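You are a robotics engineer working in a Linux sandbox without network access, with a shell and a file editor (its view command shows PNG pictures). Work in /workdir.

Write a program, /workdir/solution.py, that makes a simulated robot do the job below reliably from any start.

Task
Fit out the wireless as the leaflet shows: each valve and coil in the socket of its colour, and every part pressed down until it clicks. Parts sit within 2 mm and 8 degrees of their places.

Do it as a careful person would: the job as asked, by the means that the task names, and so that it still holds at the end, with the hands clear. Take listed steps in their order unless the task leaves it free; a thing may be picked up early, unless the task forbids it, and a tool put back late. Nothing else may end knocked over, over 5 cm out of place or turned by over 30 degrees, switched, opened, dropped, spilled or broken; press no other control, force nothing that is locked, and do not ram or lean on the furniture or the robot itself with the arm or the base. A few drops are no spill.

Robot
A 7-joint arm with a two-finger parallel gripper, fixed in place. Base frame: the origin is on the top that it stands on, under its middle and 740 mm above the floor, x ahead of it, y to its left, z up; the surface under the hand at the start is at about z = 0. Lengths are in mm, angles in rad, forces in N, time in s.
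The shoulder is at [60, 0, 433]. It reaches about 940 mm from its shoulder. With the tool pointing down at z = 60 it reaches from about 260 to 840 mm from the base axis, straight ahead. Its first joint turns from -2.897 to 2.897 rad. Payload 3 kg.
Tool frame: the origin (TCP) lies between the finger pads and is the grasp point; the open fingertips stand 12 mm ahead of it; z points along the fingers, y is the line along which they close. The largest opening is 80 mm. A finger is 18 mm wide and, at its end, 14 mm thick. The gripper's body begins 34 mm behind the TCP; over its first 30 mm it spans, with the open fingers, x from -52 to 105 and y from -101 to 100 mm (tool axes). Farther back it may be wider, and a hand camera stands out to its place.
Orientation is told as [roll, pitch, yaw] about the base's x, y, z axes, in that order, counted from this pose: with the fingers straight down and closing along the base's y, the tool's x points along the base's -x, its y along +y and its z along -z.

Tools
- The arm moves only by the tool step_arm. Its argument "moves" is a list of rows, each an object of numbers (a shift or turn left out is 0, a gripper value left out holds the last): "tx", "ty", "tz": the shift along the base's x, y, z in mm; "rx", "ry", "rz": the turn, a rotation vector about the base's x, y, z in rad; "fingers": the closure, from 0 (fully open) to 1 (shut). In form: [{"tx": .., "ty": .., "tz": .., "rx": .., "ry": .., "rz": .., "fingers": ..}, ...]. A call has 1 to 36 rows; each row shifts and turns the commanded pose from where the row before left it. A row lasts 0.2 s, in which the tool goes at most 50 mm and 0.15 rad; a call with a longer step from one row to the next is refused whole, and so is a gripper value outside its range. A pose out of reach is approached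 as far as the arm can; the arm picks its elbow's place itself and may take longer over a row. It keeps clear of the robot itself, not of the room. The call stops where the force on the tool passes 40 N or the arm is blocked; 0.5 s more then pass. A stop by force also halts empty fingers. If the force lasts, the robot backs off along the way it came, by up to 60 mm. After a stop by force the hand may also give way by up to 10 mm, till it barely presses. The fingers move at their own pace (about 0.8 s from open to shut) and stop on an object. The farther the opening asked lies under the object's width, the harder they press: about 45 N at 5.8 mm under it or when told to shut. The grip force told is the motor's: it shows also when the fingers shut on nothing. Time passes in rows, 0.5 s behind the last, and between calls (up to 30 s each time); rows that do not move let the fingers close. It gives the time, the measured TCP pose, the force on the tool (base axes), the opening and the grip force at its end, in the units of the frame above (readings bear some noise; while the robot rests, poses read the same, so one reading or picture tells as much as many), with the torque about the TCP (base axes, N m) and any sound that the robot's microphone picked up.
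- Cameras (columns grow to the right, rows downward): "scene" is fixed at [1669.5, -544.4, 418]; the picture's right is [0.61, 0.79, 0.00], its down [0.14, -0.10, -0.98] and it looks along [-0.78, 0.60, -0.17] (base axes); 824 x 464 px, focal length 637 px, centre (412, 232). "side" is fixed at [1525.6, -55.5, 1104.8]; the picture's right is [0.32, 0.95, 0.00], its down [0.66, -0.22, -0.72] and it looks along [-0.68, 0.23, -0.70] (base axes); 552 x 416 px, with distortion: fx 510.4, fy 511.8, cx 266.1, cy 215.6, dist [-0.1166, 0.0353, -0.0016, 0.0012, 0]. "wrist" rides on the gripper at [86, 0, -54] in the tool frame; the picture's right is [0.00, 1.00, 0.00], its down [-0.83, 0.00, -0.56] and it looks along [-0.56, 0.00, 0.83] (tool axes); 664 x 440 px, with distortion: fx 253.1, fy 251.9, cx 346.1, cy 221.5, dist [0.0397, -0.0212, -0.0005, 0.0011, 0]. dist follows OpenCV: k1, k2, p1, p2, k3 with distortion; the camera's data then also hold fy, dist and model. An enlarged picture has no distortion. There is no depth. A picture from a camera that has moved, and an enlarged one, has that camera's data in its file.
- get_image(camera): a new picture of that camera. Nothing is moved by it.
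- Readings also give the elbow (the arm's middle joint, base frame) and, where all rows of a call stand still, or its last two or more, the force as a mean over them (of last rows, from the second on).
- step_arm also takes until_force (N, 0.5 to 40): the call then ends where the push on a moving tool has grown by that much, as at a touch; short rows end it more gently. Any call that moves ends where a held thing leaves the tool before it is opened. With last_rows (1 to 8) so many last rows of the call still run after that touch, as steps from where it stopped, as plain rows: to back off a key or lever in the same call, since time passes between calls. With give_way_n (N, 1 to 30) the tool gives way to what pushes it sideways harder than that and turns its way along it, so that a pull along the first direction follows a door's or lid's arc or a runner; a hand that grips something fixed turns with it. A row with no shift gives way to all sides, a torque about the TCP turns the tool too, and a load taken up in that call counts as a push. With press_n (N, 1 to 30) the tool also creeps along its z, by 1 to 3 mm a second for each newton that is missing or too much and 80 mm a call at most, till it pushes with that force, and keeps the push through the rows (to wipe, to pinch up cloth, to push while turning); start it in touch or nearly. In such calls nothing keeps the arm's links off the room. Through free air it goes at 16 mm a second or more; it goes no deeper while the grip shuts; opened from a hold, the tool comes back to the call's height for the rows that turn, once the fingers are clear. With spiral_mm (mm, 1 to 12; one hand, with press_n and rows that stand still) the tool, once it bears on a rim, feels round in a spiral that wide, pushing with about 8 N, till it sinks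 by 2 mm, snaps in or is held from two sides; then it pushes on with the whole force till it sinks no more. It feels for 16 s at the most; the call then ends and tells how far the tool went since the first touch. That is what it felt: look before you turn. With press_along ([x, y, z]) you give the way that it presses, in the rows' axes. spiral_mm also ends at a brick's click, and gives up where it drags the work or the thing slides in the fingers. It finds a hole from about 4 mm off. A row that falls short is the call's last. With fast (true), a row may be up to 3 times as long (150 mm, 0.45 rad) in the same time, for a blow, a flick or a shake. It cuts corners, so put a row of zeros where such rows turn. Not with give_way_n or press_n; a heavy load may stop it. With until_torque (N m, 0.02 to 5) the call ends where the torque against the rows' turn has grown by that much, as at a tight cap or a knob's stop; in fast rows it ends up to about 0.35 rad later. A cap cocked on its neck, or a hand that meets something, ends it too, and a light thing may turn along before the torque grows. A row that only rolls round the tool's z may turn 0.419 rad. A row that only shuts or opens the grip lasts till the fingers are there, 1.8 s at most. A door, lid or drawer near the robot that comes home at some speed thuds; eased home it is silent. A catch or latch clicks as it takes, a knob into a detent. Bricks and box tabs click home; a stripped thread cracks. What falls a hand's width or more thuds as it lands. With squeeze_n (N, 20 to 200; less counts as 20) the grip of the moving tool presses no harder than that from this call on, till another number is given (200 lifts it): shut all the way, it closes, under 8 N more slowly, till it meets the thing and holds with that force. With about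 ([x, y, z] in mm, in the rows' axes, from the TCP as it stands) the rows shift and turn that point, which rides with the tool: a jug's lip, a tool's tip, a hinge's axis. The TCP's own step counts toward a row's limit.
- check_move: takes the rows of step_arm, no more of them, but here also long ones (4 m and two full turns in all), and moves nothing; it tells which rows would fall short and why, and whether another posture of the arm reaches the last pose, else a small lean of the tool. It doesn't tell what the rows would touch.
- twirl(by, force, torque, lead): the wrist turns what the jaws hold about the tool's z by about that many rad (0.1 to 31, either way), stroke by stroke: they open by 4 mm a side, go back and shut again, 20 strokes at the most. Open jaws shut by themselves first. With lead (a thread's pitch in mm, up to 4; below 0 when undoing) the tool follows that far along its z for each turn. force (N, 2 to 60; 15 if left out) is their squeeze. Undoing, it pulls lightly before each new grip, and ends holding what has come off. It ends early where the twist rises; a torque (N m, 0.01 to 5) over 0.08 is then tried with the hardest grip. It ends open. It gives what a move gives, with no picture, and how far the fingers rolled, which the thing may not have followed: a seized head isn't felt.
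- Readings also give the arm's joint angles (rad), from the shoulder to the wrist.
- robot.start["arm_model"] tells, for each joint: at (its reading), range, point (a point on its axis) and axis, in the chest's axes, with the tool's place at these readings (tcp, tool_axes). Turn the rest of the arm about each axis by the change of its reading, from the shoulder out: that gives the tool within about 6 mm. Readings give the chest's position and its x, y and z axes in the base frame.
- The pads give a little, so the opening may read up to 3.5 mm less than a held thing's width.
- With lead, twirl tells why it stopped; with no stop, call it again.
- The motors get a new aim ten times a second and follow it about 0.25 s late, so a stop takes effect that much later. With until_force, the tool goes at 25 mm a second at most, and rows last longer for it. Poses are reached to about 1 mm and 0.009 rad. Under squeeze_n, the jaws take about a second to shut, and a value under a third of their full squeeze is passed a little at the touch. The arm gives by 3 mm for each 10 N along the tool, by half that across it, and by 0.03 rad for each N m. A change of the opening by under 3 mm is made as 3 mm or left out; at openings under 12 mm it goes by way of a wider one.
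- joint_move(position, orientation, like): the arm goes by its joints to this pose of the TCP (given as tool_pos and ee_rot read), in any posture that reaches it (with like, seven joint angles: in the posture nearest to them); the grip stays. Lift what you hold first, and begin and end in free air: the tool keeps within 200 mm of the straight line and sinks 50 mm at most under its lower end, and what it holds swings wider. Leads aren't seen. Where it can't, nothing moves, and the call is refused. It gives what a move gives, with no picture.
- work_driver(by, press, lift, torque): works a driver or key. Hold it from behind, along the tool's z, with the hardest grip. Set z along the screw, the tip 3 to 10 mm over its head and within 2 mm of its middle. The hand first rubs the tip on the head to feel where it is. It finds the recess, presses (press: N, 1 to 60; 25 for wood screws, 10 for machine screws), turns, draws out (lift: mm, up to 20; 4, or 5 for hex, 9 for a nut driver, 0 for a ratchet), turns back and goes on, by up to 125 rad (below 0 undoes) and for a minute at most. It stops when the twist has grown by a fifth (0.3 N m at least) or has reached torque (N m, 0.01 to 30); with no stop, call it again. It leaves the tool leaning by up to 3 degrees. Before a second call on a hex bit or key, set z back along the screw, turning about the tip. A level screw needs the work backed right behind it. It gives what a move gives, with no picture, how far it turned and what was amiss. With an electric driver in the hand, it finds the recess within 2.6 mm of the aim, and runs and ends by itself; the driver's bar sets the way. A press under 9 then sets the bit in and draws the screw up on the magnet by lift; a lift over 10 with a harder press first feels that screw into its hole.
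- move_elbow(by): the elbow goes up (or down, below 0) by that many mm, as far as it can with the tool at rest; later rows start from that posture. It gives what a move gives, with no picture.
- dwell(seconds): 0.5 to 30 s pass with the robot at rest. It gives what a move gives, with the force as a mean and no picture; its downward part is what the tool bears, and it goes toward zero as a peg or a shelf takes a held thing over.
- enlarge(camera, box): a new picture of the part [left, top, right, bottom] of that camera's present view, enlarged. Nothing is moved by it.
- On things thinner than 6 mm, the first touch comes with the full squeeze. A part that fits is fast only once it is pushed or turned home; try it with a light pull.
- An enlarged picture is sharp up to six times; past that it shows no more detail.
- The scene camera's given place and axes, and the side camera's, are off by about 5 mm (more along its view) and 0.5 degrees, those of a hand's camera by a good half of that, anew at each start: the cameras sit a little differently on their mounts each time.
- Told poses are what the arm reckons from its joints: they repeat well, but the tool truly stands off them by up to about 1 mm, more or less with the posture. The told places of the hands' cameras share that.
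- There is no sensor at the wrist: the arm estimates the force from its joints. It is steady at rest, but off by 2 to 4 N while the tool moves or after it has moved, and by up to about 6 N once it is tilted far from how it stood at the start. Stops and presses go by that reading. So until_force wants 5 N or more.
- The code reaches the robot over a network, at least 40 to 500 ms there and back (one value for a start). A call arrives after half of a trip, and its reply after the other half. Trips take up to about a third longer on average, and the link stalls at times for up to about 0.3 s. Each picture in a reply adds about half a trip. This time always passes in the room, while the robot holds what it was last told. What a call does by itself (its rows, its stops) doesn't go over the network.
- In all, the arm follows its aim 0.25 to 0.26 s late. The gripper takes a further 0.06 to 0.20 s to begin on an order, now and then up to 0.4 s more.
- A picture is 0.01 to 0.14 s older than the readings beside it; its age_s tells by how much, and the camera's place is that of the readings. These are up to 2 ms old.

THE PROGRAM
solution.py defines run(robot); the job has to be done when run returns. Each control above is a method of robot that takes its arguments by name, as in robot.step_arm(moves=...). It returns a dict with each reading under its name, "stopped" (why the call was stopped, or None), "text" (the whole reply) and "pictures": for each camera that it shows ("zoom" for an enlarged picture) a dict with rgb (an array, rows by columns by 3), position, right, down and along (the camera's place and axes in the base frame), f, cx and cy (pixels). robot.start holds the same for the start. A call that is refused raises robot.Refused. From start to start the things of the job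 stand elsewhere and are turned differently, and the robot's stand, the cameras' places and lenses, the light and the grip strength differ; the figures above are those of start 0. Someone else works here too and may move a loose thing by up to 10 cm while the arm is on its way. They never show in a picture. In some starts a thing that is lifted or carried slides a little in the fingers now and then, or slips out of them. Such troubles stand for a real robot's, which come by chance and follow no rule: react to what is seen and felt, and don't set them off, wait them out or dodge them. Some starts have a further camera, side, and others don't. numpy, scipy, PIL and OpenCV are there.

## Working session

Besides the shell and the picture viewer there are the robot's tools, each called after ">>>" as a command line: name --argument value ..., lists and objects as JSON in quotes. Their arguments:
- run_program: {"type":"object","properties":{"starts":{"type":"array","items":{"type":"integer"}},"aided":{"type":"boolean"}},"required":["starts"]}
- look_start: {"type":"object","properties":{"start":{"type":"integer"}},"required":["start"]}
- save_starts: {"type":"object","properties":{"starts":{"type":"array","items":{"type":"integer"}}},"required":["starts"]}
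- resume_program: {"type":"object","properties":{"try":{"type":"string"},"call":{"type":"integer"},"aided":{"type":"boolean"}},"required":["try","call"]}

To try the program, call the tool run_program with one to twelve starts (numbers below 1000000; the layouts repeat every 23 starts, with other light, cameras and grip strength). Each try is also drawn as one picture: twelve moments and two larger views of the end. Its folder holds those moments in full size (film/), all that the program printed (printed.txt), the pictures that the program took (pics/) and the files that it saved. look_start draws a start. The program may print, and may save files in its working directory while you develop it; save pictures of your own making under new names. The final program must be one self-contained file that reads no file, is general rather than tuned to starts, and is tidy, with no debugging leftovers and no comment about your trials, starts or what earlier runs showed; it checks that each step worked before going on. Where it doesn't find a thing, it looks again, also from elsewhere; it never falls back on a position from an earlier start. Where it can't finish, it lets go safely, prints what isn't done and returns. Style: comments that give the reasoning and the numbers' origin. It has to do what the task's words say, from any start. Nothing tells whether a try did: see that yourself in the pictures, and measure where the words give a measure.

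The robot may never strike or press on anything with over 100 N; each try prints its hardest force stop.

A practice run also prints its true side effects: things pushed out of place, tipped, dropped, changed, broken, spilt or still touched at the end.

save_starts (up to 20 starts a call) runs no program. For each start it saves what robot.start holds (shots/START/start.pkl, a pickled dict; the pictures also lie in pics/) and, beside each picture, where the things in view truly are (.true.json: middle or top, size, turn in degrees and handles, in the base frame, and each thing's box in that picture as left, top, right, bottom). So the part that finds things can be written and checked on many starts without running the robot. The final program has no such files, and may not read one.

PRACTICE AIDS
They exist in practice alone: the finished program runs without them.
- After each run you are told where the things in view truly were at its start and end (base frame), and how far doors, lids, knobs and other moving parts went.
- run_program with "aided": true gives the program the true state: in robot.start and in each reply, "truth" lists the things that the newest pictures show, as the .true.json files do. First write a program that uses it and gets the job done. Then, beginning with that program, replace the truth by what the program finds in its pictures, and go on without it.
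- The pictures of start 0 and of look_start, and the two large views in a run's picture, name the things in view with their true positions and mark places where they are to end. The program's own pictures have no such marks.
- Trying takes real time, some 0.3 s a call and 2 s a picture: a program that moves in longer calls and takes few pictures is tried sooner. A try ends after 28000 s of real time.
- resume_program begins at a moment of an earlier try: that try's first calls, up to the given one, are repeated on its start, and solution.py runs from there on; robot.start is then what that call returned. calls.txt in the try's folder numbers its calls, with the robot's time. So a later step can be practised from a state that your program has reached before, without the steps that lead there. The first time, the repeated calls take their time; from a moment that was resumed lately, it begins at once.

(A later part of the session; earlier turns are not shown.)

```bash
cd /workdir; cat src/j_job.py
```

```text
# --------------------------------------------------------------------------
# The job
# --------------------------------------------------------------------------

SQUEEZE = 40.0          # enough for the pads to pass on a push of 30 N, and no more, since the valves are glass
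TOUCH = 8.0             # the force's reading wanders by up to 4 N while the arm moves
PRESS_STEP = 2.2        # adds about 7 N, since the arm gives by 3 mm for each 10 N
HARDEST_PUSH = 38.0     # under the 40 N at which the robot stops and backs off
# How far above its seat a part first meets what it goes onto: the valve's top, the spindle; else its pins' length.
ENTRY = {'can': SOCKET_TOP + SHAPES['grey valve'].top - PANEL_TOP, 'knob': SPINDLE_TOP - PANEL_TOP}
# A pin's tip is 1.15 mm less in radius than its hole, so pins find their holes from about 1.2 mm or 6 degrees off.
# These are the places to try in turn: along the camera's line of sight, where one camera is least sure, across it,
# and turned by so many degrees.
PECKS = ((0, 0, 0), (1.3, 0, 0), (-1.3, 0, 0), (0, 1.2, 0), (0, -1.2, 0), (0, 0, 6), (0, 0, -6), (2.6, 0, 0),
         (-2.6, 0, 0), (1.3, 1.2, 0), (1.3, -1.2, 0), (-1.3, 1.2, 0), (-1.3, -1.2, 0), (0, 2.4, 0), (0, -2.4, 0))
FINGER_MARKS = np.array([(0, 20, 0), (0, -20, 0), (0, 0, -35)])


class Job(Lookout):

    def __init__(self, robot):
        super().__init__(Arm(robot))
        self.failed_grips = []        # tool poses at which a part could not be taken
        self.pushes = []              # where the fingers began, and the stroke
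        self.failed_holds = []        # (part, tilt of the fingers) with which it could not be placed
        self.misses = [np.zeros(2)]   # by how much holes were off their sighted places, in the terms of PECKS

    # ---- taking and letting go

    def take(self, name, grip, width):
        """Pick the part up with this grip."""
        arm, shape = self.arm, SHAPES[name]
        T, others = self.world.parts[name], self.world.without(name)
        self.failed_grips.append(T @ grip)        # until it proves otherwise
        # Open as wide as the neighbours allow: that forgives more.
        openings = np.minimum(width + np.array([PLAY, 10, 14, 20]), FULL_OPENING)
        costs, q = hand_costs(others, np.tile(T @ grip, (len(openings), 1, 1)), openings, arm.q)
        k = (costs - 0.05 * openings).argmin()
        before = T @ grip @ pose(p=-APPROACH * UP)
        if not np.isfinite(costs[k]):
            raise Setback(f'no room to take the {name}')
        arm.fingers(openings[k])
        arm.come(self.world, before, T @ grip, q[k])
        # A last look, since the part may have been moved while the arm was on its way.
        view = self.picture_of(carry(T, shape.hull[::5]), 12)
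        seen, share = max((fit_edges(shape, T, [view], others, windows, NEAR, pins=False)
                           for windows in ((2, 1.2), (4, 2, 1.2))), key=lambda fit: fit[1])
        vote = Search([view], self.world, self.white).judge(name, seen)[0]
        dev_note('before', name, openings[k], share, vote, seen[:3, 3] - T[:3, 3], apart(name, T, seen), views=[view], items=[(name, seen)])  #DEV
        # Where its colours don't bear the part out, its edges have to be the plainer.
        if share < (0.15 if vote > 0.2 else 0.35) or apart(name, T, seen) > 4:
            raise Setback(f'the {name} is not where it was')
        tool = shifted(T @ grip, (seen @ grip - T @ grip)[:3, 3])

        def give_up(why):
            arm.held, self.world = None, others.with_part(name, seen)
            arm.fingers(openings[k])
            arm.line(before, step=15)
            return Setback(f'{why} the {name}')

        if not arm.steer(tool @ pose(p=-12 * UP), until_force=TOUCH):
            arm.steer(tool, until_force=TOUCH)
        dev_note('  at grip', *difference(tool, arm.tool), arm.force)  #DEV
        if np.linalg.norm(arm.tool[:3, 3] - tool[:3, 3]) > 3:
            raise give_up('the hand met something at')
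        arm.fingers(0, squeeze_n=SQUEEZE)
        dev_note('  gripped', arm.opening, width, arm.force, arm.reply['grip_force'])  #DEV
        if abs(arm.opening + 1 - width) > 4:        # the pads give, so the opening reads up to 3.5 mm short
            raise give_up('the fingers missed')
        arm.held, arm.grip_width, self.world = name, arm.opening, others
        self.loosen_spin(name)
        # The pads have centred the part between them.
        arm.in_hand = inv(arm.tool) @ seen
        arm.in_hand = shifted(arm.in_hand, -carry(arm.in_hand, grip[2, 3] * UP) * [0, 1, 0])
        down = arm.aim
        if arm.line(shifted(down, 25 * UP), until_force=15) and arm.tool[2, 3] < down[2, 3] + 20:
            arm.line(down, until_force=TOUCH)
            raise give_up('something holds down')
        self.failed_grips.pop()
        arm.rise(self.world)

    def let_go(self):
        """Open the fingers as far as there is room, and draw them back off the part."""
        arm, name = self.arm, self.arm.held
        T, arm.held = arm.tool @ arm.in_hand, None
        openings = np.minimum(arm.grip_width + 1 + np.array([20, 14, 10, PLAY]), FULL_OPENING)
        gaps = np.array([self.world.gap(arm.tool, finger_points(opening)) for opening in openings])
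        self.world = self.world.with_part(name, T)
        self.loosen_spin(name)
        arm.fingers(openings[np.argmax(gaps >= min(4, gaps[-1] - 0.5))])
        back = arm.aim @ pose(p=-np.array([10, 20, 30, APPROACH])[:, None] * UP)
        arm.line(back[np.argmax(np.r_[self.world.without(name).gap(back[1:], arm.moving_points()) < 1, True])], step=12)

    # ---- putting a held part in its place

    def bad_hold(self, why):
        """The setback for a way of holding that led nowhere; it is noted, so that another is chosen next time."""
        axis = self.arm.in_hand[:3, 2]
        self.failed_holds.append((self.arm.held, np.arctan2(-axis[0], -axis[2]) / DEG))
        return Setback(why)

    def has_room(self, place):
        """Whether the hand, as it now holds the part, is clear of everything with the part at this place."""
        return self.world.gap(place @ inv(self.arm.in_hand), np.concatenate(
            [HAND_FINE, finger_points(self.arm.grip_width + PLAY - 1)])) > 0.5

    def still_held_well(self, place):
        """Measure the held part anew; tell whether the hand can still bring it to the place about as planned."""
        planned = carry(inv(self.arm.in_hand), HAND_COARSE)
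        self.measure_held()
        change = np.linalg.norm(carry(inv(self.arm.in_hand), HAND_COARSE) - planned, axis=1).max()
        return change < 20 and self.has_room(place)

    def hover(self, place, q, height):
        """Bring the held part to this height over the place; tell whether the plan still holds."""
        tool = place @ inv(self.arm.in_hand)
        self.arm.come(self.world, shifted(tool, height * UP), tool, q)
        return self.still_held_well(place)

    def offset(self, place):
        """Where the held part's lower end is, seen from the place."""
        arm = self.arm
        return carry(arm.tool @ arm.in_hand, SHAPES[arm.held].bottom * UP) - carry(place, SHAPES[arm.held].bottom * UP)

    def lower(self, place, entry):
        """Lower the held part till it touches, aiming most exactly at the entry height; return the height left."""
        arm = self.arm

        def go(height):
            return arm.steer(shifted(place @ inv(arm.in_hand), height * UP), until_force=TOUCH)

        heights = [entry + extra for extra in (7, 4, 2.5) if entry + extra < self.offset(place)[2] - 1]
        if not any(go(height) for height in heights):
            for height in entry + np.array([2, 1.5, 1.2, 1]):
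                if np.linalg.norm(self.offset(place)[:2]) < 0.45 or go(height):
                    break
            dev_note('  entering', self.offset(place), difference(place, arm.tool @ arm.in_hand)[1] / DEG)  #DEV
            go(-3.0)
        dev_note('  touched', self.offset(place), arm.force)  #DEV
        return self.offset(place)[2]

    def feel_in(self, place, entry, enough):
        """Lower the part till no more than enough is left; while it lands on the rim, try a little to the side.

        Return the place where it went in, or None.
        """
        arm = self.arm
        along = unit((place[:3, 3] - (arm.tool @ self.camera.mount)[:3, 3]) * [1, 1, 0])
        axes = np.stack([along, np.cross(UP, along)])
        for *step, spin in PECKS:
            # What is left of the camera's error is much the same for all parts.
            there = shifted(place, (step + np.mean(self.misses, 0)) @ axes) @ pose(turn(2, spin * DEG))
            if spin and not (len(SHAPES[arm.held].pins) and self.has_room(there)):
                continue
            left = self.lower(there, entry)
            if left < enough:
                dev_note('in', arm.held, step, spin, np.mean(self.misses, 0), axes @ self.offset(place), arm.clicked)  #DEV
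                self.misses.append(axes @ self.offset(place))
                return there
            arm.line(shifted(arm.aim, (max(entry - left, 0) + 9) * UP))
            # A touch may swing the part in the fingers; and one that comes early isn't the rim's.
            if not self.still_held_well(place) or left > entry + 5:
                break
        return None

    def press(self, want):
        """Press straight down through the tool pose want until a click is heard, or as hard as is allowed.

        Under load the arm gives sideways as well, which would tilt the part by 2 degrees; so each step steers back.
        """
        arm = self.arm

        def lean_on(deeper):
            shift, twist = difference(arm.tool, want)
            stopped = arm.line(pose(Rotation.from_rotvec(0.7 * twist).as_matrix() @ arm.aim[:3, :3],
                                    arm.aim[:3, 3] + 1.3 * shift * [1, 1, 0] - deeper * UP), pressing=True)
            dev_note('  press', arm.tool[:3, 3] - want[:3, 3], arm.force, arm.clicked, aim=arm.aim, tool=arm.tool, force=arm.force, torque=arm.reply['torque'])  #DEV
            return stopped

        hardest = 12.0
        for _ in range(14):
            spare = 1 - np.linalg.norm(arm.force) / HARDEST_PUSH
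            if arm.clicked or spare < 0.05 or lean_on(min(PRESS_STEP, 11 * spare)):
                break
            hardest = max(hardest, arm.force[2])
        # The click may come 1.5 mm before the part sits flat, so the push goes on till it is harder than it has been.
        for _ in range(4 * arm.clicked):
            more = arm.force[2] < hardest + 3 and np.linalg.norm(arm.force) < HARDEST_PUSH - 7
            if not more and np.linalg.norm(arm.tool[:2, 3] - want[:2, 3]) < 0.6 or lean_on(1.5 * more):
                break
        # Take the load off, or the arm springs down as the fingers open.
        arm.line(shifted(arm.tool, -0.8 * UP))

    def thumb(self, name):
        """Press on the top of a part that stands on its seat, with shut fingers."""
        arm = self.arm
        yaw, lean = grid(np.arange(0, 360, 30), (0, 20)).T * DEG
        top = carry(self.world.parts[name], SHAPES[name].top * UP)
        tools = pose(turn(2, yaw) @ turn(1, lean) @ FINGERS_DOWN, top) @ pose(p=(0, 0, -12))
        costs, q = hand_costs(self.world.without(name), tools, np.zeros(len(tools)), arm.q)
        k = (costs + 3 * lean).argmin()
        if np.isfinite(costs[k]):
            arm.rise(self.world)
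            arm.fingers(0)
            arm.come(self.world, shifted(tools[k], 14 * UP), tools[k], q[k])
            arm.line(shifted(tools[k], -3 * UP), until_force=TOUCH)
            self.press(arm.tool)
            arm.line(shifted(arm.aim, 20 * UP))
            arm.fingers(FULL_OPENING)

    def seat(self, name, place, q):
        """Put the held part on its seat and press it home; False if it has to be planned anew."""
        arm, entry = self.arm, ENTRY.get(name, PIN_LENGTH)
        if not self.hover(place, q, entry + 18):
            return False
        if name == 'can':
            # The valve leaves 7 mm all round; it is the socket that has to be met exactly.
            entry = SOCKET_TOP - PANEL_TOP
            if arm.steer(shifted(place @ inv(arm.in_hand), (entry + 18) * UP), until_force=TOUCH):
                raise Setback('the can does not go over the valve')
        arm.clicked = False
        there = self.feel_in(self.sight(CASE_MARKS, place), entry, entry - 3)
        if there is None:
            raise self.bad_hold(f'the {name} does not go in')
        # The holes have by now put the pins in their true place.
        self.press(shifted(there, self.offset(there) * [1, 1, 0]) @ inv(arm.in_hand))
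        dev_note('pressed', name, arm.clicked, self.offset(there), arm.force)  #DEV
        self.let_go()
        if not arm.clicked:
            self.thumb(name)
        if not arm.clicked:
            raise Setback(f'the {name} did not click')
        self.world = self.world.with_part(name, pose(there[:3, :3], self.world.seat(name)[:3, 3]))
        self.seated.add(name)
        self.check_seats([name], [self.picture_of(carry(self.world.parts[name], SHAPES[name].hull[::5]), 10)])
        return True

    def park(self, name, onward, shun=()):
        """Set the held part down where it can be taken better; False if that has to be planned anew."""
        arm = self.arm
        found = best_parking(self.world, name, arm.in_hand, arm.grip_width + 1, onward, self.spin_known(name), shun)
        if found is None:
            raise self.bad_hold(f'no place to set the {name} down')
        place, q = found
        dev_note('park', name, carry(inv(self.world.board), place[:3, 3]), place[:3, 2])  #DEV
        if not self.hover(place, q, 25):
            return False
        if abs(place[2, 3] - RACK_TOP) < 3 and place[2, 2] > 0.99:
            place = self.sight(RACK_MARKS, place)
            x = place[:3, :3].T @ (arm.tool @ arm.in_hand)[:3, 0]
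            if self.feel_in(place @ pose(turn(2, np.arctan2(x[1], x[0]))), PIN_LENGTH, 2.5) is None:
                raise Setback(f'the {name} does not go into the rack')
            arm.line(shifted(arm.tool, -0.3 * UP))
            self.let_go()
        else:
            arm.line(shifted(place @ inv(arm.in_hand), 12 * UP), until_force=TOUCH)
            self.set_down()
        return True

    def set_down(self):
        """Lower the held part gently onto whatever is under it, and let go."""
        arm = self.arm
        self.spins.pop(arm.held, None)
        lowest = carry(arm.tool, arm.moving_points())[:, 2].min()
        arm.line(shifted(arm.aim, -(lowest + 5) * UP), until_force=6)
        arm.line(shifted(arm.tool, -0.3 * UP))
        self.let_go()

    # ---- choosing what to do

    def push(self, name, start, q, stroke):
        """Slide the part along with shut fingers, a stretch at a time."""
        arm = self.arm
        dev_note('push', name, carry(inv(self.world.board), start[:3, 3]), stroke @ self.world.board[:3, :3])  #DEV
        stroke = stroke * min(1, 130 / np.linalg.norm(stroke))
        self.pushes.append((start[:3, 3], stroke))
        arm.fingers(0)
        arm.come(self.world, start, shifted(start, stroke), q)
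        begin = arm.tool[:3, 3]
        arm.line(shifted(start, stroke), until_force=12)
        gone = arm.tool[:3, 3] - begin
        dev_note('pushed', np.linalg.norm(gone), arm.force)  #DEV
        self.world = self.world.with_part(name, shifted(self.world.parts[name], gone - 6 * unit(gone)))
        self.spins.pop(name, None)
        arm.line(shifted(arm.tool, -4 * unit(stroke)))
        arm.rise(self.world.without(name))

    def at_its_turn(self, name):
        """The world as it will be when the part's turn comes, if the others of its step go first."""
        step = next(k for k, names in enumerate(STEPS) if name in names)
        earlier = [n for names in STEPS[:step + 1] for n in names if n != name and n not in self.seated]
        return World(self.world.case, {**{n: self.world.seat(n) for n in earlier},
                                       **{n: T for n, T in self.world.parts.items() if n in self.seated or n == name}})

    def hemmed_in(self, name):
        """Whether the parts that go before it would leave no grip on this one, or only a clearly worse one."""
        then = best_grip(self.at_its_turn(name), name)[0]
        return then > 3.5 and then >= best_grip(World(self.world.case, {name: self.world.parts[name]}), name)[0] + 1

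    def choose_grip(self, name, to_seat):
        """The best grip on a loose part as (cost, grip, width), and the onward costs of all grips.

        What has failed once costs more; a grip that has failed three times is ruled out.
        """
        grips = grips_of(name)
        future = self.world if to_seat else self.at_its_turn(name)
        onward = onward_costs(future.without(name), name, seat_costs(future, name))
        for tilt in (tilt for part, tilt in self.failed_holds if part == name):
            onward = onward + 4 * np.exp(-((grips.tilt[:, None] - tilt) / 12) ** 2)
        marks, failures = carry(self.world.parts[name] @ grips.tools, FINGER_MARKS), 0.0
        for failed in self.failed_grips:
            unlike = np.linalg.norm(marks - carry(failed, FINGER_MARKS), axis=-1).max(-1)
            failures = failures + np.exp(-(unlike / 25) ** 2)
        costs = onward if self.spin_known(name) else any_spin(name, onward)
        return best_grip(self.world, name, costs + np.where(failures < 2, REGRIP * failures, np.inf)), onward

    def move(self, name, to_seat, shun=()):
        """One pick and place: onto the seat if that is wanted and the grip allows it, else to a better place.

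        Tell whether there was a grip to be had.
        """
        arm = self.arm
        (cost, grip, width), onward = self.choose_grip(name, to_seat)
        dev_note('grip', name, cost, dev_grip(inv(grip)), width)  #DEV
        if not np.isfinite(cost):
            return False
        self.take(name, grip, width)
        to_seat &= self.measure_held()
        for _ in range(5):
            places = self.world.seat(name) @ symmetric_turns(name)
            costs, q = placing_costs(self.world, arm.in_hand, arm.grip_width + 1, places, arm.q)
            dev_note('  seat costs', costs.min())  #DEV
            if to_seat and np.isfinite(costs.min()):
                done = self.seat(name, places[costs.argmin()], q[costs.argmin()])
            else:
                done = self.park(name, onward, shun)
            arm.rise(self.world)
            if done:
                return True
        raise Setback(f'the {name} keeps sliding in the fingers')

    def advance(self, name, to_seat):
        """Do the next thing toward getting the part seated, or only out into the open."""
        self.arm.fingers(FULL_OPENING)
        self.inspect(name)
        if can_take(self.world, name) and self.move(name, to_seat):
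            return
        other, push = way_to_free(self.world, name, self.loose, self.pushes)
        if other != name:
            self.inspect(other)
            other, push = way_to_free(self.world, name, self.loose, self.pushes)
        if not push and self.move(other, False, [self.world.parts[name][:3, 3]]):
            return
        push = push or best_push(self.world, other) or nudge(self.world, other, self.pushes)
        if not push:
            raise Setback(f'no way to take the {other}')
        self.push(other, *push)

    def recover(self):
        """After a setback: set down what is held, and get the hand into free air."""
        arm = self.arm
        if not self.world:
            return
        for _ in range(4):
            with contextlib.suppress(Setback, arm.robot.Refused, ValueError):
                arm.rise(self.world)
                if not arm.held:
                    arm.rise(self.room)
                    return arm.fingers(FULL_OPENING)
                self.measure_held()
                self.park(arm.held, np.zeros(grips_of(arm.held).cost.shape))
        with contextlib.suppress(Setback, arm.robot.Refused):
            if arm.held:
                self.set_down()
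            arm.rise(self.world)

    @property
    def waiting(self):
        return [name for step in STEPS for name in step if name not in self.seated]

    def next_step(self):
        """Work on the part whose turn it is; False if that isn't to be found."""
        due = [name for name in next(step for step in STEPS if self.waiting[0] in step) if name in self.loose]
        if not due:
            return False
        # A part that the seated ones would hem in has to come out while there is still room.
        hemmed = [name for name in self.waiting if name in self.loose and name != due[0] and self.hemmed_in(name)]
        dev_note('== next', due[0], hemmed)  #DEV
        self.advance(*((hemmed[0], False) if hemmed else (due[0], True)))
        return True

    def last_look(self):
        """Look the finished wireless over from the front and the back, which also leaves the hand well clear."""
        middle = carry(self.world.case, 100 * UP)
        views = [self.overview(middle, np.arctan2(*side * self.world.case[1::-1, 1])) for side in (1, -1)]
        self.check_seats(self.seated - {'grey valve'}, views)        # that one is under the can

    def work(self):
        """Go on till all is seated; the limits are several times what eight parts need, and only rule out a loop."""
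        in_vain = setbacks = 0
        for _ in range(90):
            try:
                if not self.world:
                    self.survey(self.find_case())
                if not self.waiting:
                    return self.last_look()
                # A part that isn't seen may be hidden by another: go on as far as possible, and then look again.
                missing, left = len(self.missing), len(self.waiting)
                if missing and in_vain < 1 or not self.next_step():
                    self.survey()
                    in_vain = in_vain + 1 if len(self.missing) >= missing else 0
                if in_vain > 3:
                    return print('Not found:', ', '.join(self.missing))
                setbacks *= len(self.waiting) == left
            # A ValueError is what a fit makes of a picture that shows nothing of use.
            except (Setback, self.arm.robot.Refused, ValueError) as setback:
                print('Setback:', setback)
                dev_setback()  #DEV
                self.recover()
                in_vain, setbacks = 0, setbacks + 1
                if setbacks > 14:
                    return print('Too many setbacks with one part.')


def run(robot):
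    job = Job(robot)
    try:
        job.work()
    finally:
        if job.waiting:
            job.recover()
        print('Not fitted: ' + ', '.join(job.waiting) if job.waiting else 'All parts are seated and have clicked.')
```

```bash
cd /workdir; cat src/a_head.py src/b_arm.py; cat ed.py; grep TOUCH fk/{102,111,123,126}.txt
```

```text
"""Fit out the wireless as its leaflet shows.

The program finds the case and the loose parts with the wrist camera, fits a
model of each part to the pictures, and plans every pick and set-down against
a model of the hand, the arm and the table.  Lengths are in mm, angles in rad.
Poses are 4x4 matrices, in the base frame unless their name says otherwise.
Choices are ranked by costs without a unit: about 1 is a slight drawback, about
6 is as bad as having to take a part twice, and infinity means impossible.
"""
import contextlib
import functools
import itertools

import cv2
import numpy as np
from scipy import ndimage
from scipy.optimize import least_squares
from scipy.spatial.transform import Rotation, Slerp

DEG = np.pi / 180
UP = np.array([0.0, 0.0, 1.0])


# --------------------------------------------------------------------------
# Rigid motions
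# --------------------------------------------------------------------------

def turn(axis, angle):
    """Rotation matrices about axis 0, 1 or 2; angle may be an array."""
    angle = np.asarray(angle, float)
    i, j = (axis + 1) % 3, (axis + 2) % 3
    R = np.zeros(angle.shape + (3, 3))
    R[..., axis, axis] = 1
    R[..., i, i] = R[..., j, j] = np.cos(angle)
    R[..., j, i] = np.sin(angle)
    R[..., i, j] = -np.sin(angle)
    return R


def pose(R=np.eye(3), p=(0, 0, 0)):
    R, p = np.asarray(R, float), np.asarray(p, float)
    T = np.zeros(np.broadcast_shapes(R.shape[:-2], p.shape[:-1]) + (4, 4))
    T[..., :3, :3], T[..., :3, 3], T[..., 3, 3] = R, p, 1
    return T


def inv(T):
    R = np.swapaxes(T[..., :3, :3], -1, -2)
    return pose(R, -np.einsum('...ij,...j->...i', R, T[..., :3, 3]))


def carry(T, points):
    """The points (n, 3) or the point (3,) moved by each of the poses T."""
    points = np.asarray(points, float)
    if points.ndim == 1:
        return T[..., :3, :3] @ points + T[..., :3, 3]
    return points @ np.swapaxes(T[..., :3, :3], -1, -2) + T[..., None, :3, 3]


def shifted(T, by):
    return pose(T[..., :3, :3], T[..., :3, 3] + by)


def small_motion(x):
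    """The pose for a shift x[:3] and a rotation vector x[3:6]."""
    return pose(Rotation.from_rotvec(x[..., 3:6]).as_matrix(), x[..., :3])


def difference(A, B):
    """Shift and rotation vector that take pose A to pose B."""
    return B[:3, 3] - A[:3, 3], Rotation.from_matrix(B[:3, :3] @ A[:3, :3].T).as_rotvec()


def unit(v):
    return v / np.maximum(np.linalg.norm(v, axis=-1, keepdims=True), 1e-9)


def frame_along(z):
    """Rotations whose z axis is z and whose y axis is level."""
    z = unit(np.asarray(z, float))
    return turn(2, np.arctan2(z[..., 1], z[..., 0])) @ turn(1, np.arccos(np.clip(z[..., 2], -1, 1)))


def grid(*axes):
    """All combinations of the values given, one column for each axis."""
    return np.stack(np.meshgrid(*axes, indexing='ij'), -1).reshape(-1, len(axes)).astype(float)


def spaced(low, high, step):
    """From low to high inclusive, at most step apart."""
    return np.linspace(low, high, int(np.ceil(abs(high - low) / step)) + 1)


# --------------------------------------------------------------------------
# The arm: links (at zero readings) and ranges as robot.start["arm_model"] gives them
# --------------------------------------------------------------------------

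SHOULDER = np.array([60.0, 0.0, 433.0])
UPPER_ARM = np.array([82.5, 0.0, 316.0])
FOREARM = np.array([-82.5, 0.0, 384.0])
WRIST_TO_TCP = np.array([-88.0, 0.0, 207.0])
JOINT_LOW = np.array([-2.862, -1.727, -2.862, 0.105, -2.862, -0.575, -3.647])
JOINT_HIGH = np.array([2.862, 1.727, 2.862, 3.036, 2.862, 3.124, 2.076])
FINGERS_DOWN = np.diag([-1.0, 1.0, -1.0])


def links(q):
    """Poses of the upper arm, the elbow, the forearm, the wrist and the tool."""
    q = np.moveaxis(np.asarray(q, float), -1, 0)
    R3 = turn(2, q[0]) @ turn(1, q[1]) @ turn(2, q[2])
    R4 = R3 @ turn(1, q[3])
    R5 = R4 @ turn(2, q[4])
    R6 = R5 @ turn(1, q[5])
    elbow = SHOULDER + R3 @ UPPER_ARM
    wrist = elbow + R4 @ FOREARM
    return (pose(R3, SHOULDER), pose(R4, elbow), pose(R5, wrist), pose(R6, wrist),
            pose(R6 @ turn(2, q[6]), wrist + R6 @ WRIST_TO_TCP))


def postures(T, step=0.06):
    """Joint angles that reach the tool poses T (n, 4, 4), and the index of each one's pose.

    The last joint is stepped through its range; the other six then follow in
    closed form, since the first three axes meet and so do the fifth and sixth.
    """
    which, q7 = grid(np.arange(len(T)), np.arange(JOINT_LOW[6] + 0.1, JOINT_HIGH[6] - 0.1, step)).T
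    which = which.astype(int)
    R6 = T[which, :3, :3] @ turn(2, -q7)
    v = np.einsum('nji,nj->ni', R6, SHOULDER - T[which, :3, 3]) + WRIST_TO_TCP
    a, b = np.linalg.norm(UPPER_ARM), np.linalg.norm(FOREARM)
    bend = np.arctan2(UPPER_ARM[0], UPPER_ARM[2]) - np.arctan2(FOREARM[0], FOREARM[2])
    found = []
    with np.errstate(invalid='ignore', divide='ignore'):
        q4 = bend + np.arccos(((v ** 2).sum(1) - a * a - b * b) / (2 * a * b))
        m = -FOREARM - turn(1, -q4) @ UPPER_ARM
        for wrist_side in (1, -1):
            q6 = -np.arctan2(v[:, 0], v[:, 2]) + wrist_side * np.arccos(m[:, 2] / np.hypot(v[:, 0], v[:, 2]))
            w = np.einsum('nij,nj->ni', turn(1, q6), v)
            q5 = np.arctan2(0, m[:, 0]) - np.arctan2(w[:, 1], w[:, 0])
            R3 = R6 @ turn(1, -q6) @ turn(2, -q5) @ turn(1, -q4)
            for s in (1, -1):
                q = np.stack([np.arctan2(s * R3[:, 1, 2], s * R3[:, 0, 2]), s * np.arccos(R3[:, 2, 2]),
                              np.arctan2(s * R3[:, 2, 1], -s * R3[:, 2, 0]), q4, q5, q6, q7], 1)
                q = (q - JOINT_LOW) % (2 * np.pi) + JOINT_LOW
                good = (q < JOINT_HIGH).all(1)
                found.append((q[good], which[good]))
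    return np.concatenate([f[0] for f in found]), np.concatenate([f[1] for f in found])


def jacobian(q):
    """Tool speed (m and rad) for each joint's speed, for postures (n, 7)."""
    upper, elbow, fore, wrist, tool = links(q)
    axes = np.stack([np.broadcast_to(UP, (len(q), 3)), turn(2, q[:, 0])[:, :, 1], upper[:, :3, 2], elbow[:, :3, 1],
                     fore[:, :3, 2], wrist[:, :3, 1], tool[:, :3, 2]], 1)
    points = np.stack([T[:, :3, 3] for T in (upper, upper, upper, elbow, fore, wrist, tool)], 1)
    return np.swapaxes(np.concatenate([np.cross(axes, points[:, -1:] - points) / 1000, axes], 2), 1, 2)


def follow(q, T, rounds=12):
    """The postures that the arm comes to from q (n, 7) by short straight moves to T; NaN where it can't."""
    lost = np.isnan(q).any(1)
    q = np.nan_to_num(q)
    low, high = np.minimum(JOINT_LOW, q - 0.01), np.maximum(JOINT_HIGH, q + 0.01)
    for _ in range(rounds):
        now = links(q)[-1]
        error = np.concatenate([(T[..., :3, 3] - now[:, :3, 3]) / 1000, Rotation.from_matrix(
            T[..., :3, :3] @ np.swapaxes(now[:, :3, :3], 1, 2)).as_rotvec()], 1)
        J = jacobian(q)
        step = np.swapaxes(J, 1, 2) @ np.linalg.solve(J @ np.swapaxes(J, 1, 2) + 1e-4 * np.eye(6), error[..., None])
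        q += step[..., 0] / np.maximum(1, np.abs(step).max(1) / 0.2)
    q[lost | (np.abs(error).max(1) > 1e-3) | ((q < low) | (q > high)).any(1)] = np.nan
    return q


def trace(q, path):
    """The postures on the way from q through the tool poses of the path; None if the arm can't follow smoothly."""
    found = [q[None]]
    for T in path:
        found.append(follow(found[-1], T, 5))
        if not np.abs(found[-1] - found[-2]).max() < 0.35:
            return None
    return np.concatenate(found[1:])


def awkwardness(q):
    """A cost for postures near a joint's end, or with the elbow swung out."""
    room = np.minimum(q - JOINT_LOW, JOINT_HIGH - q)
    cramped = (np.maximum(0, 0.45 - room) ** 2).sum(1) * 25
    upper = turn(2, q[:, 0]) @ turn(1, q[:, 1]) @ turn(2, q[:, 2])
    out = upper @ UPPER_ARM
    reach = unit(out + upper @ turn(1, q[:, 3]) @ FOREARM.T)
    out = unit(out - reach * (out * reach).sum(1, keepdims=True))
    swing = np.arccos(np.clip((out * unit(UP - reach * reach[:, 2:])).sum(1), -1, 1))
    return cramped + swing ** 2 + 0.1 * q[:, 2] ** 2 + np.where(room.min(1) < 0.1, np.inf, 0)


def clumsiness(q):
    """A cost for postures near a singularity, where straight moves go wrong."""
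    agility = np.linalg.svd(jacobian(q) * np.array([1, 1, 1, 0.3, 0.3, 0.3])[:, None], compute_uv=False)[:, -1]
    return np.where(agility < 0.025, np.inf, 40 * np.maximum(0, 0.08 - agility))
def sub(f,a,b,n=1):
    f='/workdir/src/'+f if not f.startswith('/') else f
    s=open(f).read(); assert s.count(a)>=1,(f,a); open(f,'w').write(s.replace(a,b) if n==0 else s.replace(a,b,n))
def between(f,a,b,new):
    f='/workdir/src/'+f
    s=open(f).read(); i=s.index(a); j=s.index(b,i+1) if b else len(s); open(f,'w').write(s[:i]+new+s[j:])
fk/102.txt:215 t529 ## TOUCH row 16.45 -4.50 park 
fk/102.txt:216 t530 ## TOUCH row 30.52 -4.50 move 
fk/102.txt:217 t530 ## TOUCH row 37.18 -2.82 move 
fk/111.txt:232 t484 ## TOUCH row 24.25 -2.56 seat 
fk/123.txt:61 t171 ## TOUCH row -4.00 45.00 close_ups 
fk/126.txt:217 t514 ## TOUCH row -3.75 45.00 close_ups 
fk/126.txt:302 t735 ## TOUCH row 21.39 -10.98 take 
fk/126.txt:304 t736 ## TOUCH row 15.88 -2.14 take 
```

```bash
cd /workdir; cat src/d_motion.py
```

```text
# --------------------------------------------------------------------------
# Moving
# --------------------------------------------------------------------------

class Setback(Exception):
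    """A step didn't work; the job goes on from a fresh look."""


class Dropped(Setback):
    """The part has left the fingers."""


FULL_OPENING, MOST_ROWS = 80.0, 36      # the limits of the gripper and of a call
ARM_MARGIN = 12.0       # twice the 6 mm to which the arm's model is good
LEAST_ARM_GAP = 4.0     # where there is no other way; the balls that stand for the arm are on the large side
FREE_AIR = 24.0         # long moves begin and end at least this far from everything
WIDE_BERTH = 60.0       # the same for joint moves, whose path is not known exactly
CARRY_STEP = 14.0       # 70 mm/s: should a round part slip out, it is too slow to roll off the table
HAND_CORNERS = grid((-50, 105), (-100, 100), (-150, 0))


def crowding(world, q, margin=ARM_MARGIN):
    """A cost for postures in which the arm is nearer to something than the margin."""
    gap = world.arm_gap(q)
    return np.where(gap > LEAST_ARM_GAP, 1.5 * np.maximum(margin - gap, 0), np.inf)


def as_row(shift, twist):
    return dict(zip(('tx', 'ty', 'tz', 'rx', 'ry', 'rz'), np.r_[shift, twist].tolist()))


def round_the_column(a, b, t, bulge=0.0):
    """Points at the shares t (n, 1) of the way from a to b, which bends round the robot's own column."""
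    points, arc = a + t * (b - a), np.sin(np.pi * t)
    out = points[:, :2] - SHOULDER[:2]
    radius = np.linalg.norm(out, axis=1, keepdims=True)
    # At 380 mm from the shoulder the hand is clear of the column however it is turned.
    least = np.minimum(380, radius[0] + t * (radius[-1] - radius[0]) + 0.25 * np.linalg.norm(b - a) * arc)
    points[:, :2] = SHOULDER[:2] + unit(out) * (np.maximum(radius, least) + bulge * arc)
    return points


def reach(world, tools, near=None, margin=ARM_MARGIN):
    """For each tool pose, the cost of the handiest free posture (infinite if there is none), and that posture."""
    costs, best = np.full(len(tools), np.inf), np.zeros((len(tools), 7))
    q, which = postures(tools, 0.12)
    cost = awkwardness(q) + (0 if near is None else 0.25 * np.linalg.norm(q - near, axis=1))
    order = np.lexsort((cost, which))
    order = order[cost[order] < 8]
    rank = np.arange(len(order)) - np.searchsorted(which[order], which[order])
    # Checking for room is slow, so only a few of each pose's postures are checked, the handiest first.
    for k in (0, 2, 5, 9, 14):
        some = order[(rank == k) & (cost[order] < costs[which[order]] - 0.3)]
        if len(some):
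            total = cost[some] + clumsiness(q[some]) + crowding(world, q[some], margin)
            better = total < costs[which[some]]
            costs[which[some[better]]], best[which[some[better]]] = total[better], q[some[better]]
    return costs, best


class Arm:
    """The robot's calls, with the commanded pose and what the hand holds kept track of."""

    def __init__(self, robot):
        self.robot = robot
        self.clicked = False
        self.held = None          # the name of the part in the fingers
        self.in_hand = None       # its pose in the tool frame
        self.grip_width = None
        self.note(robot.start)
        self.aim = self.tool
        self.lag = np.zeros(6)    # by how much the commanded pose has lately led the measured one

    def note(self, reply):
        self.reply = reply
        self.tool = pose(Rotation.from_euler('xyz', reply['ee_rot']).as_matrix() @ FINGERS_DOWN, reply['tool_pos'])
        self.q = np.array(reply['joint angles'], float)
        self.force = np.array(reply['wrist_force'], float)
        self.opening = reply['gripper_width']
        self.listen(reply)

    def listen(self, reply):
        self.clicked |= any(sound in str(reply.get('heard')) for sound in ('snap', 'click'))

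    def check_hold(self):
        """The fingers are told to shut, so they close further as soon as the part slides or goes."""
        if self.held and (self.opening < self.grip_width - 2 or self.reply['grip_force'] < 8):
            self.fingers(0)
            self.grip_width = self.opening
            if self.opening < 2.5:        # the thinnest thing held, the aerial's mast, is three times that
                name, self.held = self.held, None
                raise Dropped(f'the {name} left the fingers')

    def line(self, T, step=30.0, pressing=False, **options):
        """Go straight to T at step mm a row; tell whether the call was stopped on the way."""
        shift, twist = difference(self.aim, T)
        count = int(np.clip(np.ceil(max(np.linalg.norm(shift) / step, np.linalg.norm(twist) / 0.03)), 1, MOST_ROWS))
        start = self.aim
        self.note(self.robot.step_arm(moves=[as_row(shift / count, twist / count)] * count, **options))
        stopped = bool(self.reply['stopped'])
        self.aim = T
        if stopped:
            # A touch leaves the commanded pose on the line, as far along as the tool got.
            part = (self.tool[:3, 3] - start[:3, 3]) @ shift / max(shift @ shift, 1e-9)
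            self.aim = pose(Rotation.from_rotvec(np.clip(part, 0, 1) * twist).as_matrix() @ start[:3, :3],
                            start[:3, 3] + part * shift)
        if np.linalg.norm(self.aim[:3, 3] - self.tool[:3, 3]) > 4 and np.linalg.norm(self.force) < 6 and not pressing:
            self.aim, stopped = self.tool, True      # the rows fell short
        self.check_hold()
        return stopped

    def steer(self, T, **options):
        """Like line, but allowing for the joints' friction, which leaves the tool up to 1 mm off its aim."""
        stopped = self.line(pose(Rotation.from_rotvec(self.lag[3:]).as_matrix() @ T[:3, :3], T[:3, 3] + self.lag[:3]),
                            **options)
        if not stopped:
            self.lag += 0.6 * (np.concatenate(difference(self.tool, self.aim)) - self.lag)
        return stopped

    def fingers(self, opening, **options):
        self.note(self.robot.step_arm(moves=[{'fingers': float(np.clip(1 - opening / FULL_OPENING, 0, 1))}], **options))

    def moving_points(self, body=HAND_COARSE):
        """The hand with what it holds, in the tool frame."""
        load = [carry(self.in_hand, SHAPES[self.held].hull)] if self.held else []
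        return np.concatenate([body, finger_points(self.opening)[::3]] + load)

    @property
    def load(self):
        """A few points on what is held, in the tool frame."""
        return carry(self.in_hand, SHAPES[self.held].hull[::8]) if self.held else NO_PINS

    def in_rows(self, path):
        """The path of tool poses, cut evenly into steps that are fit to be rows."""
        def steps(points):
            return np.linalg.norm(np.diff(carry(path, points), axis=0), axis=-1).max(-1, initial=0)

        # 32 mm and 0.12 rad stay safely under a row's limits of 50 mm and 0.15 rad.
        turns = Rotation.from_matrix(path[:, :3, :3])
        effort = np.max([steps(HAND_CORNERS) / 32, (turns[1:] * turns[:-1].inv()).magnitude() / 0.12,
                         steps(self.load.mean(0, keepdims=True) if self.held else NO_PINS) / CARRY_STEP], 0)
        done = np.r_[0, np.cumsum(effort + 1e-6)]
        at = spaced(0, done[-1], 1)
        return pose(Slerp(done, turns)(at).as_matrix(), np.stack([np.interp(at, done, x) for x in path[:, :3, 3].T], 1))

    def course(self, world, goal, inner=None):
        """Rows that lead clear of everything to the tool pose of the posture goal, or None.

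        The way is as low as things allow, so that what is carried has not far to fall.  In straight moves the
        arm picks its posture itself; that has to be about as good as the goal, or as what the goal leads to
        at the pose inner.
        """
        points, ends = self.moving_points(), np.stack([self.aim, links(goal)[-1]])
        middle = pose(p=self.load.mean(0) if self.held else np.zeros(3))
        (a, b), twist = (ends @ middle)[:, :3, 3], difference(*ends)[1]
        t = np.linspace(0, 1, int((np.linalg.norm(b - a) + 200 * np.abs(goal - self.q).max()) / 25) + 3)[:, None]
        lifts = np.arange(0, 330, 12.0)

        def margins(gaps, most):
            """The ends may be nearer to things than is kept on the way."""
            away = np.arange(len(gaps))
            return np.minimum(most, np.minimum(gaps[0] + away, gaps[-1] + away[::-1])) - 2

        def handiness(q):
            q = q[None] if inner is None else follow(q[None], inner)
            return np.inf if np.isnan(q).any() else (awkwardness(q) + clumsiness(q) + crowding(world, q))[0]

        # The tool turns the shortest way, or else as it would if all joints went evenly.
        turnings = (Rotation.from_rotvec(t * twist).as_matrix() @ ends[0, :3, :3],
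                    links(self.q + t * (goal - self.q))[-1][:, :3, :3])
        for (bulge, extra), R in itertools.product(((0, 0), (0, 70), (90, 30), (90, 150)), turnings):
            path = pose(R, round_the_column(a, b, t, bulge)) @ inv(middle)
            path[0] = self.aim
            gaps = world.gap(path, points)
            margin = margins(gaps, 20)
            low = gaps < margin
            free = world.gap(shifted(path[low, None], lifts[:, None] * UP), points) > margin[low, None]
            if not free[:, -1].all():
                continue
            lift = extra * np.sqrt(np.sin(np.pi * t[:, 0]).clip(0))
            lift[low] = np.maximum(lift[low], lifts[len(lifts) - free[:, ::-1].argmin(1)])
            for _ in range(len(t) ** 2):        # like a string drawn taut over the obstacles
                lift[1:-1] = np.maximum(lift[1:-1], (lift[:-2] + lift[2:]) / 2)
            rows = self.in_rows(shifted(path, lift[:, None] * UP))
            q = trace(self.q, rows)
            if q is None or not handiness(q[-1]) < max(handiness(goal), 1) + 1:
                continue
            gaps, arm_gaps = world.gap(rows, points), world.arm_gap(q, self.load)
            if ((gaps > margins(gaps, 12) - 1) & (arm_gaps > margins(arm_gaps, 20))).all():
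                return rows
        return None

    def arrive(self, T):
        """Make sure that a long move has ended at T."""
        arrived = np.linalg.norm(T[:3, 3] - self.tool[:3, 3]) < 5
        self.aim, self.lag = T if arrived else self.tool, np.zeros(6)
        self.check_hold()
        if not arrived:
            raise Setback(f'a move was stopped ({self.reply["stopped"]})')

    def glide(self, rows):
        for first in range(0, len(rows) - 1, MOST_ROWS):
            some = rows[first:first + MOST_ROWS + 1]
            self.note(self.robot.step_arm(moves=[as_row(*difference(A, B)) for A, B in zip(some, some[1:])]))
            self.arrive(some[-1])

    def route(self, world, goal):
        """Postures for joint moves that lead to the goal well clear of everything, or None.

        The joints go evenly from here to there, corrected so that the tool keeps to an arch over the table.
        """
        points = self.moving_points()

        def gaps(q):
            return np.minimum(world.gap(links(q)[-1], points), world.arm_gap(q, self.load))

        def arch(a, b, lift):
            t = np.linspace(0, 1, int(np.abs(b - a).max() / 0.7) + 2 + (lift > 0) * 2)[:, None]
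            q = a + t * (b - a)
            want = round_the_column(*links(np.stack([a, b]))[-1][:, :3, 3], t)
            want += lift * np.sqrt(np.sin(np.pi * t).clip(0)) * UP
            for _ in range(15):
                room = np.sqrt(np.clip(np.minimum(q - JOINT_LOW, JOINT_HIGH - q), 0, 0.5))
                J = jacobian(q)[:, :3] * room[:, None]
                error = (want - links(q)[-1][:, :3, 3])[..., None] / 1000
                move = np.swapaxes(J, 1, 2) @ np.linalg.solve(J @ np.swapaxes(J, 1, 2) + 2e-3 * np.eye(3), error)
                q[1:-1] = np.clip(q + (move[..., 0] * room).clip(-0.15, 0.15), JOINT_LOW + 0.1, JOINT_HIGH - 0.1)[1:-1]
            return q

        def clear(path):
            fine = np.concatenate([np.linspace(a, b, int(np.abs(b - a).max() / 0.05) + 3)[:-1]
                                   for a, b in zip(path, path[1:])] + [path[-1:]])
            gap = gaps(fine)
            return (gap > min(35, gap[0] - 1, gap[-1] - 1)).all() and np.abs(np.diff(path, axis=0)).max() < 1.1

        for lift in (0, 50, 110, 180, 260):
            path = arch(self.q, goal, lift)
            if clear(path):
                return path
        draw = np.random.default_rng(0)
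        for _ in range(60):
            via = np.clip((self.q + goal) / 2 + draw.normal(0, 0.6, 7), JOINT_LOW + 0.2, JOINT_HIGH - 0.2)
            if gaps(via[None])[0] > 35:
                path = np.concatenate([arch(self.q, via, 40), arch(via, goal, 40)[1:]])
                if clear(path):
                    return path
        return None

    def swing(self, world, goal):
        """Change over to the posture goal by joint moves, out in the open."""
        path = self.route(world, goal)
        if path is None:
            raise Setback('no free way for the arm')
        for q in path[1:]:
            T = links(q)[-1]
            try:
                self.note(self.robot.joint_move(
                    position=T[:3, 3].tolist(), like=q.tolist(),
                    orientation=Rotation.from_matrix(T[:3, :3] @ FINGERS_DOWN).as_euler('xyz').tolist()))
            except self.robot.Refused as refusal:
                dev_note('refused', self.q, q, self.tool[:3, 3], T[:3, 3], T[:3, 2], path=path)  #DEV
                raise Setback(f'a move was refused ({refusal})') from None
            self.arrive(T)

    def escape(self, world, T, start, margins=((12, 12, 12), (12, 12, 4), (7, 4, 4))):
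        """Tool poses that lead from T, in the posture start, out into the open; and the posture there.

        This is a best-first search over small shifts and turns, since the way out from between the
        robot's own column and the case may be a winding one.  The margins are tried in turn.
        """
        points = self.moving_points()
        shifts = 22 * unit(grid(*[(-1, 0, 1)] * 3))
        turns = np.concatenate([turn(axis, (-0.13, 0.13)) for axis in range(3)])
        seen, queue, least = set(), [], None
        ways, tools, q = [[T]], T[None], start[None]
        for _ in range(120):
            # The room for the hand and for the arm in mm, and for the joints in hundredths of a rad.
            gaps = np.stack([world.gap(tools, points, within=WIDE_BERTH), world.arm_gap(q, self.load),
                             100 * np.minimum(q - JOINT_LOW, JOINT_HIGH - q).min(1)], 1)
            least = np.minimum(gaps[0] - 1, margins[0]) if least is None else least
            lack = (np.maximum((WIDE_BERTH, 30, 15) - gaps, 0).sum(1) + 10 * np.maximum(clumsiness(q).clip(0, 4) - 1, 0)
                    + 0.3 * np.maximum(340 - np.linalg.norm((tools[:, :3, 3] - SHOULDER)[:, :2], axis=1), 0))
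            for k in np.flatnonzero((gaps > least).all(1)):
                queue.append((lack[k] + 2 * len(ways[k]) - 0.05 * tools[k, 2, 3], lack[k], ways[k] + [tools[k]], q[k]))
            queue.sort(key=lambda entry: entry[0])
            for _, wanting, way, posture in queue:
                if wanting < 1:
                    return np.array(way), posture
            steps = []
            while queue and len(steps) < 100:
                _, _, way, posture = queue.pop(0)
                for step in [*shifted(way[-1], shifts), *pose(turns @ way[-1][:3, :3], way[-1][:3, 3])]:
                    cell = tuple(np.r_[step[:3, 3] / 16, step[:3, :3].ravel() / 0.1].round())
                    if cell not in seen:
                        seen.add(cell)
                        steps.append((way, step, posture))
            if not steps:
                break
            ways, tools, q = zip(*steps)
            before, q = q, follow(np.array(q), np.array(tools), 5)
            able = np.flatnonzero(np.abs(q - before).max(1) < 0.25)
            ways, tools, q = [ways[k] for k in able], np.array(tools)[able], q[able]
        if margins[1:]:
            return self.escape(world, T, start, margins[1:])
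        raise Setback('no way out into the open')

    def travel(self, world, goal, inner=None):
        """Go through free air to the tool pose of the posture goal, by straight moves if they will do."""
        rows = self.course(world, goal, inner)
        if rows is None:
            dev_note('  escape', self.held, self.q, goal, goal=goal, inner=inner, level=world.level)  #DEV
            self.glide(self.in_rows(self.escape(world, self.aim, self.q)[0]))
            rows = self.course(world, goal, inner)
        if rows is None:
            dev_note('  swing', self.held, self.q, goal, goal=goal, inner=inner, level=world.level)  #DEV
            way, posture = self.escape(world, links(goal)[-1], goal)
            self.swing(world, posture)
            rows = self.in_rows(np.concatenate([[self.aim], way[-2::-1]]))
            if trace(self.q, rows) is None:
                raise Setback('the arm came to an unfit posture')
        self.glide(rows)

    def way_out(self, world, T, q):
        """The nearest pose in free air that a straight move from T leads to, and the posture there."""
        points, options = self.moving_points(), []
        lengths = np.arange(0, 250, 8.0)
        outward = unit((T[:3, 3] - SHOULDER) * [1, 1, 0])
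        for k, way in enumerate((UP, unit(2 * UP - T[:3, 2]), unit(UP - T[:3, 2]), -T[:3, 2], unit(2 * UP + outward))):
            path = shifted(T, lengths[:, None] * way)
            there = follow(np.tile(q, (len(path), 1)), path)
            count = np.r_[np.isnan(there).any(1), True].argmax()
            if count:
                gap = np.minimum(world.gap(path[:count], points), world.arm_gap(there[:count]) + 8)
                # Beside the robot's own column there may be no more room however high the hand goes.
                end = np.argmax(gap > min(FREE_AIR, gap.max() - 1))
                squeeze = np.maximum(min(gap[0], 4) - gap[:end + 1].min(), 0)
                options.append((squeeze + 0.5 * k + 0.3 * max(FREE_AIR - gap[end], 0), path[end], there[end]))
        if not options:
            raise Setback('no straight way out')
        return min(options, key=lambda option: option[0])[1:]

    def come(self, world, T, inner, q):
        """Go to the pose T among things, through free air first and then feeling its way.

        From there the arm has to get on to the pose inner, which the posture q suits.
        """
        outside, posture = self.way_out(world, T, follow(q[None], T)[0])
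        self.travel(world, posture, inner)
        if np.linalg.norm(outside[:3, 3] - T[:3, 3]) > 1 and self.line(T, until_force=10):
            self.line(outside)
            raise Setback('the hand met something on its way in')

    def rise(self, world):
        """Get out into free air."""
        outside = self.way_out(world, self.aim, self.q)[0]
        if np.linalg.norm(outside[:3, 3] - self.aim[:3, 3]) > 1:
            self.line(outside, step=10 if self.held else 20)
```

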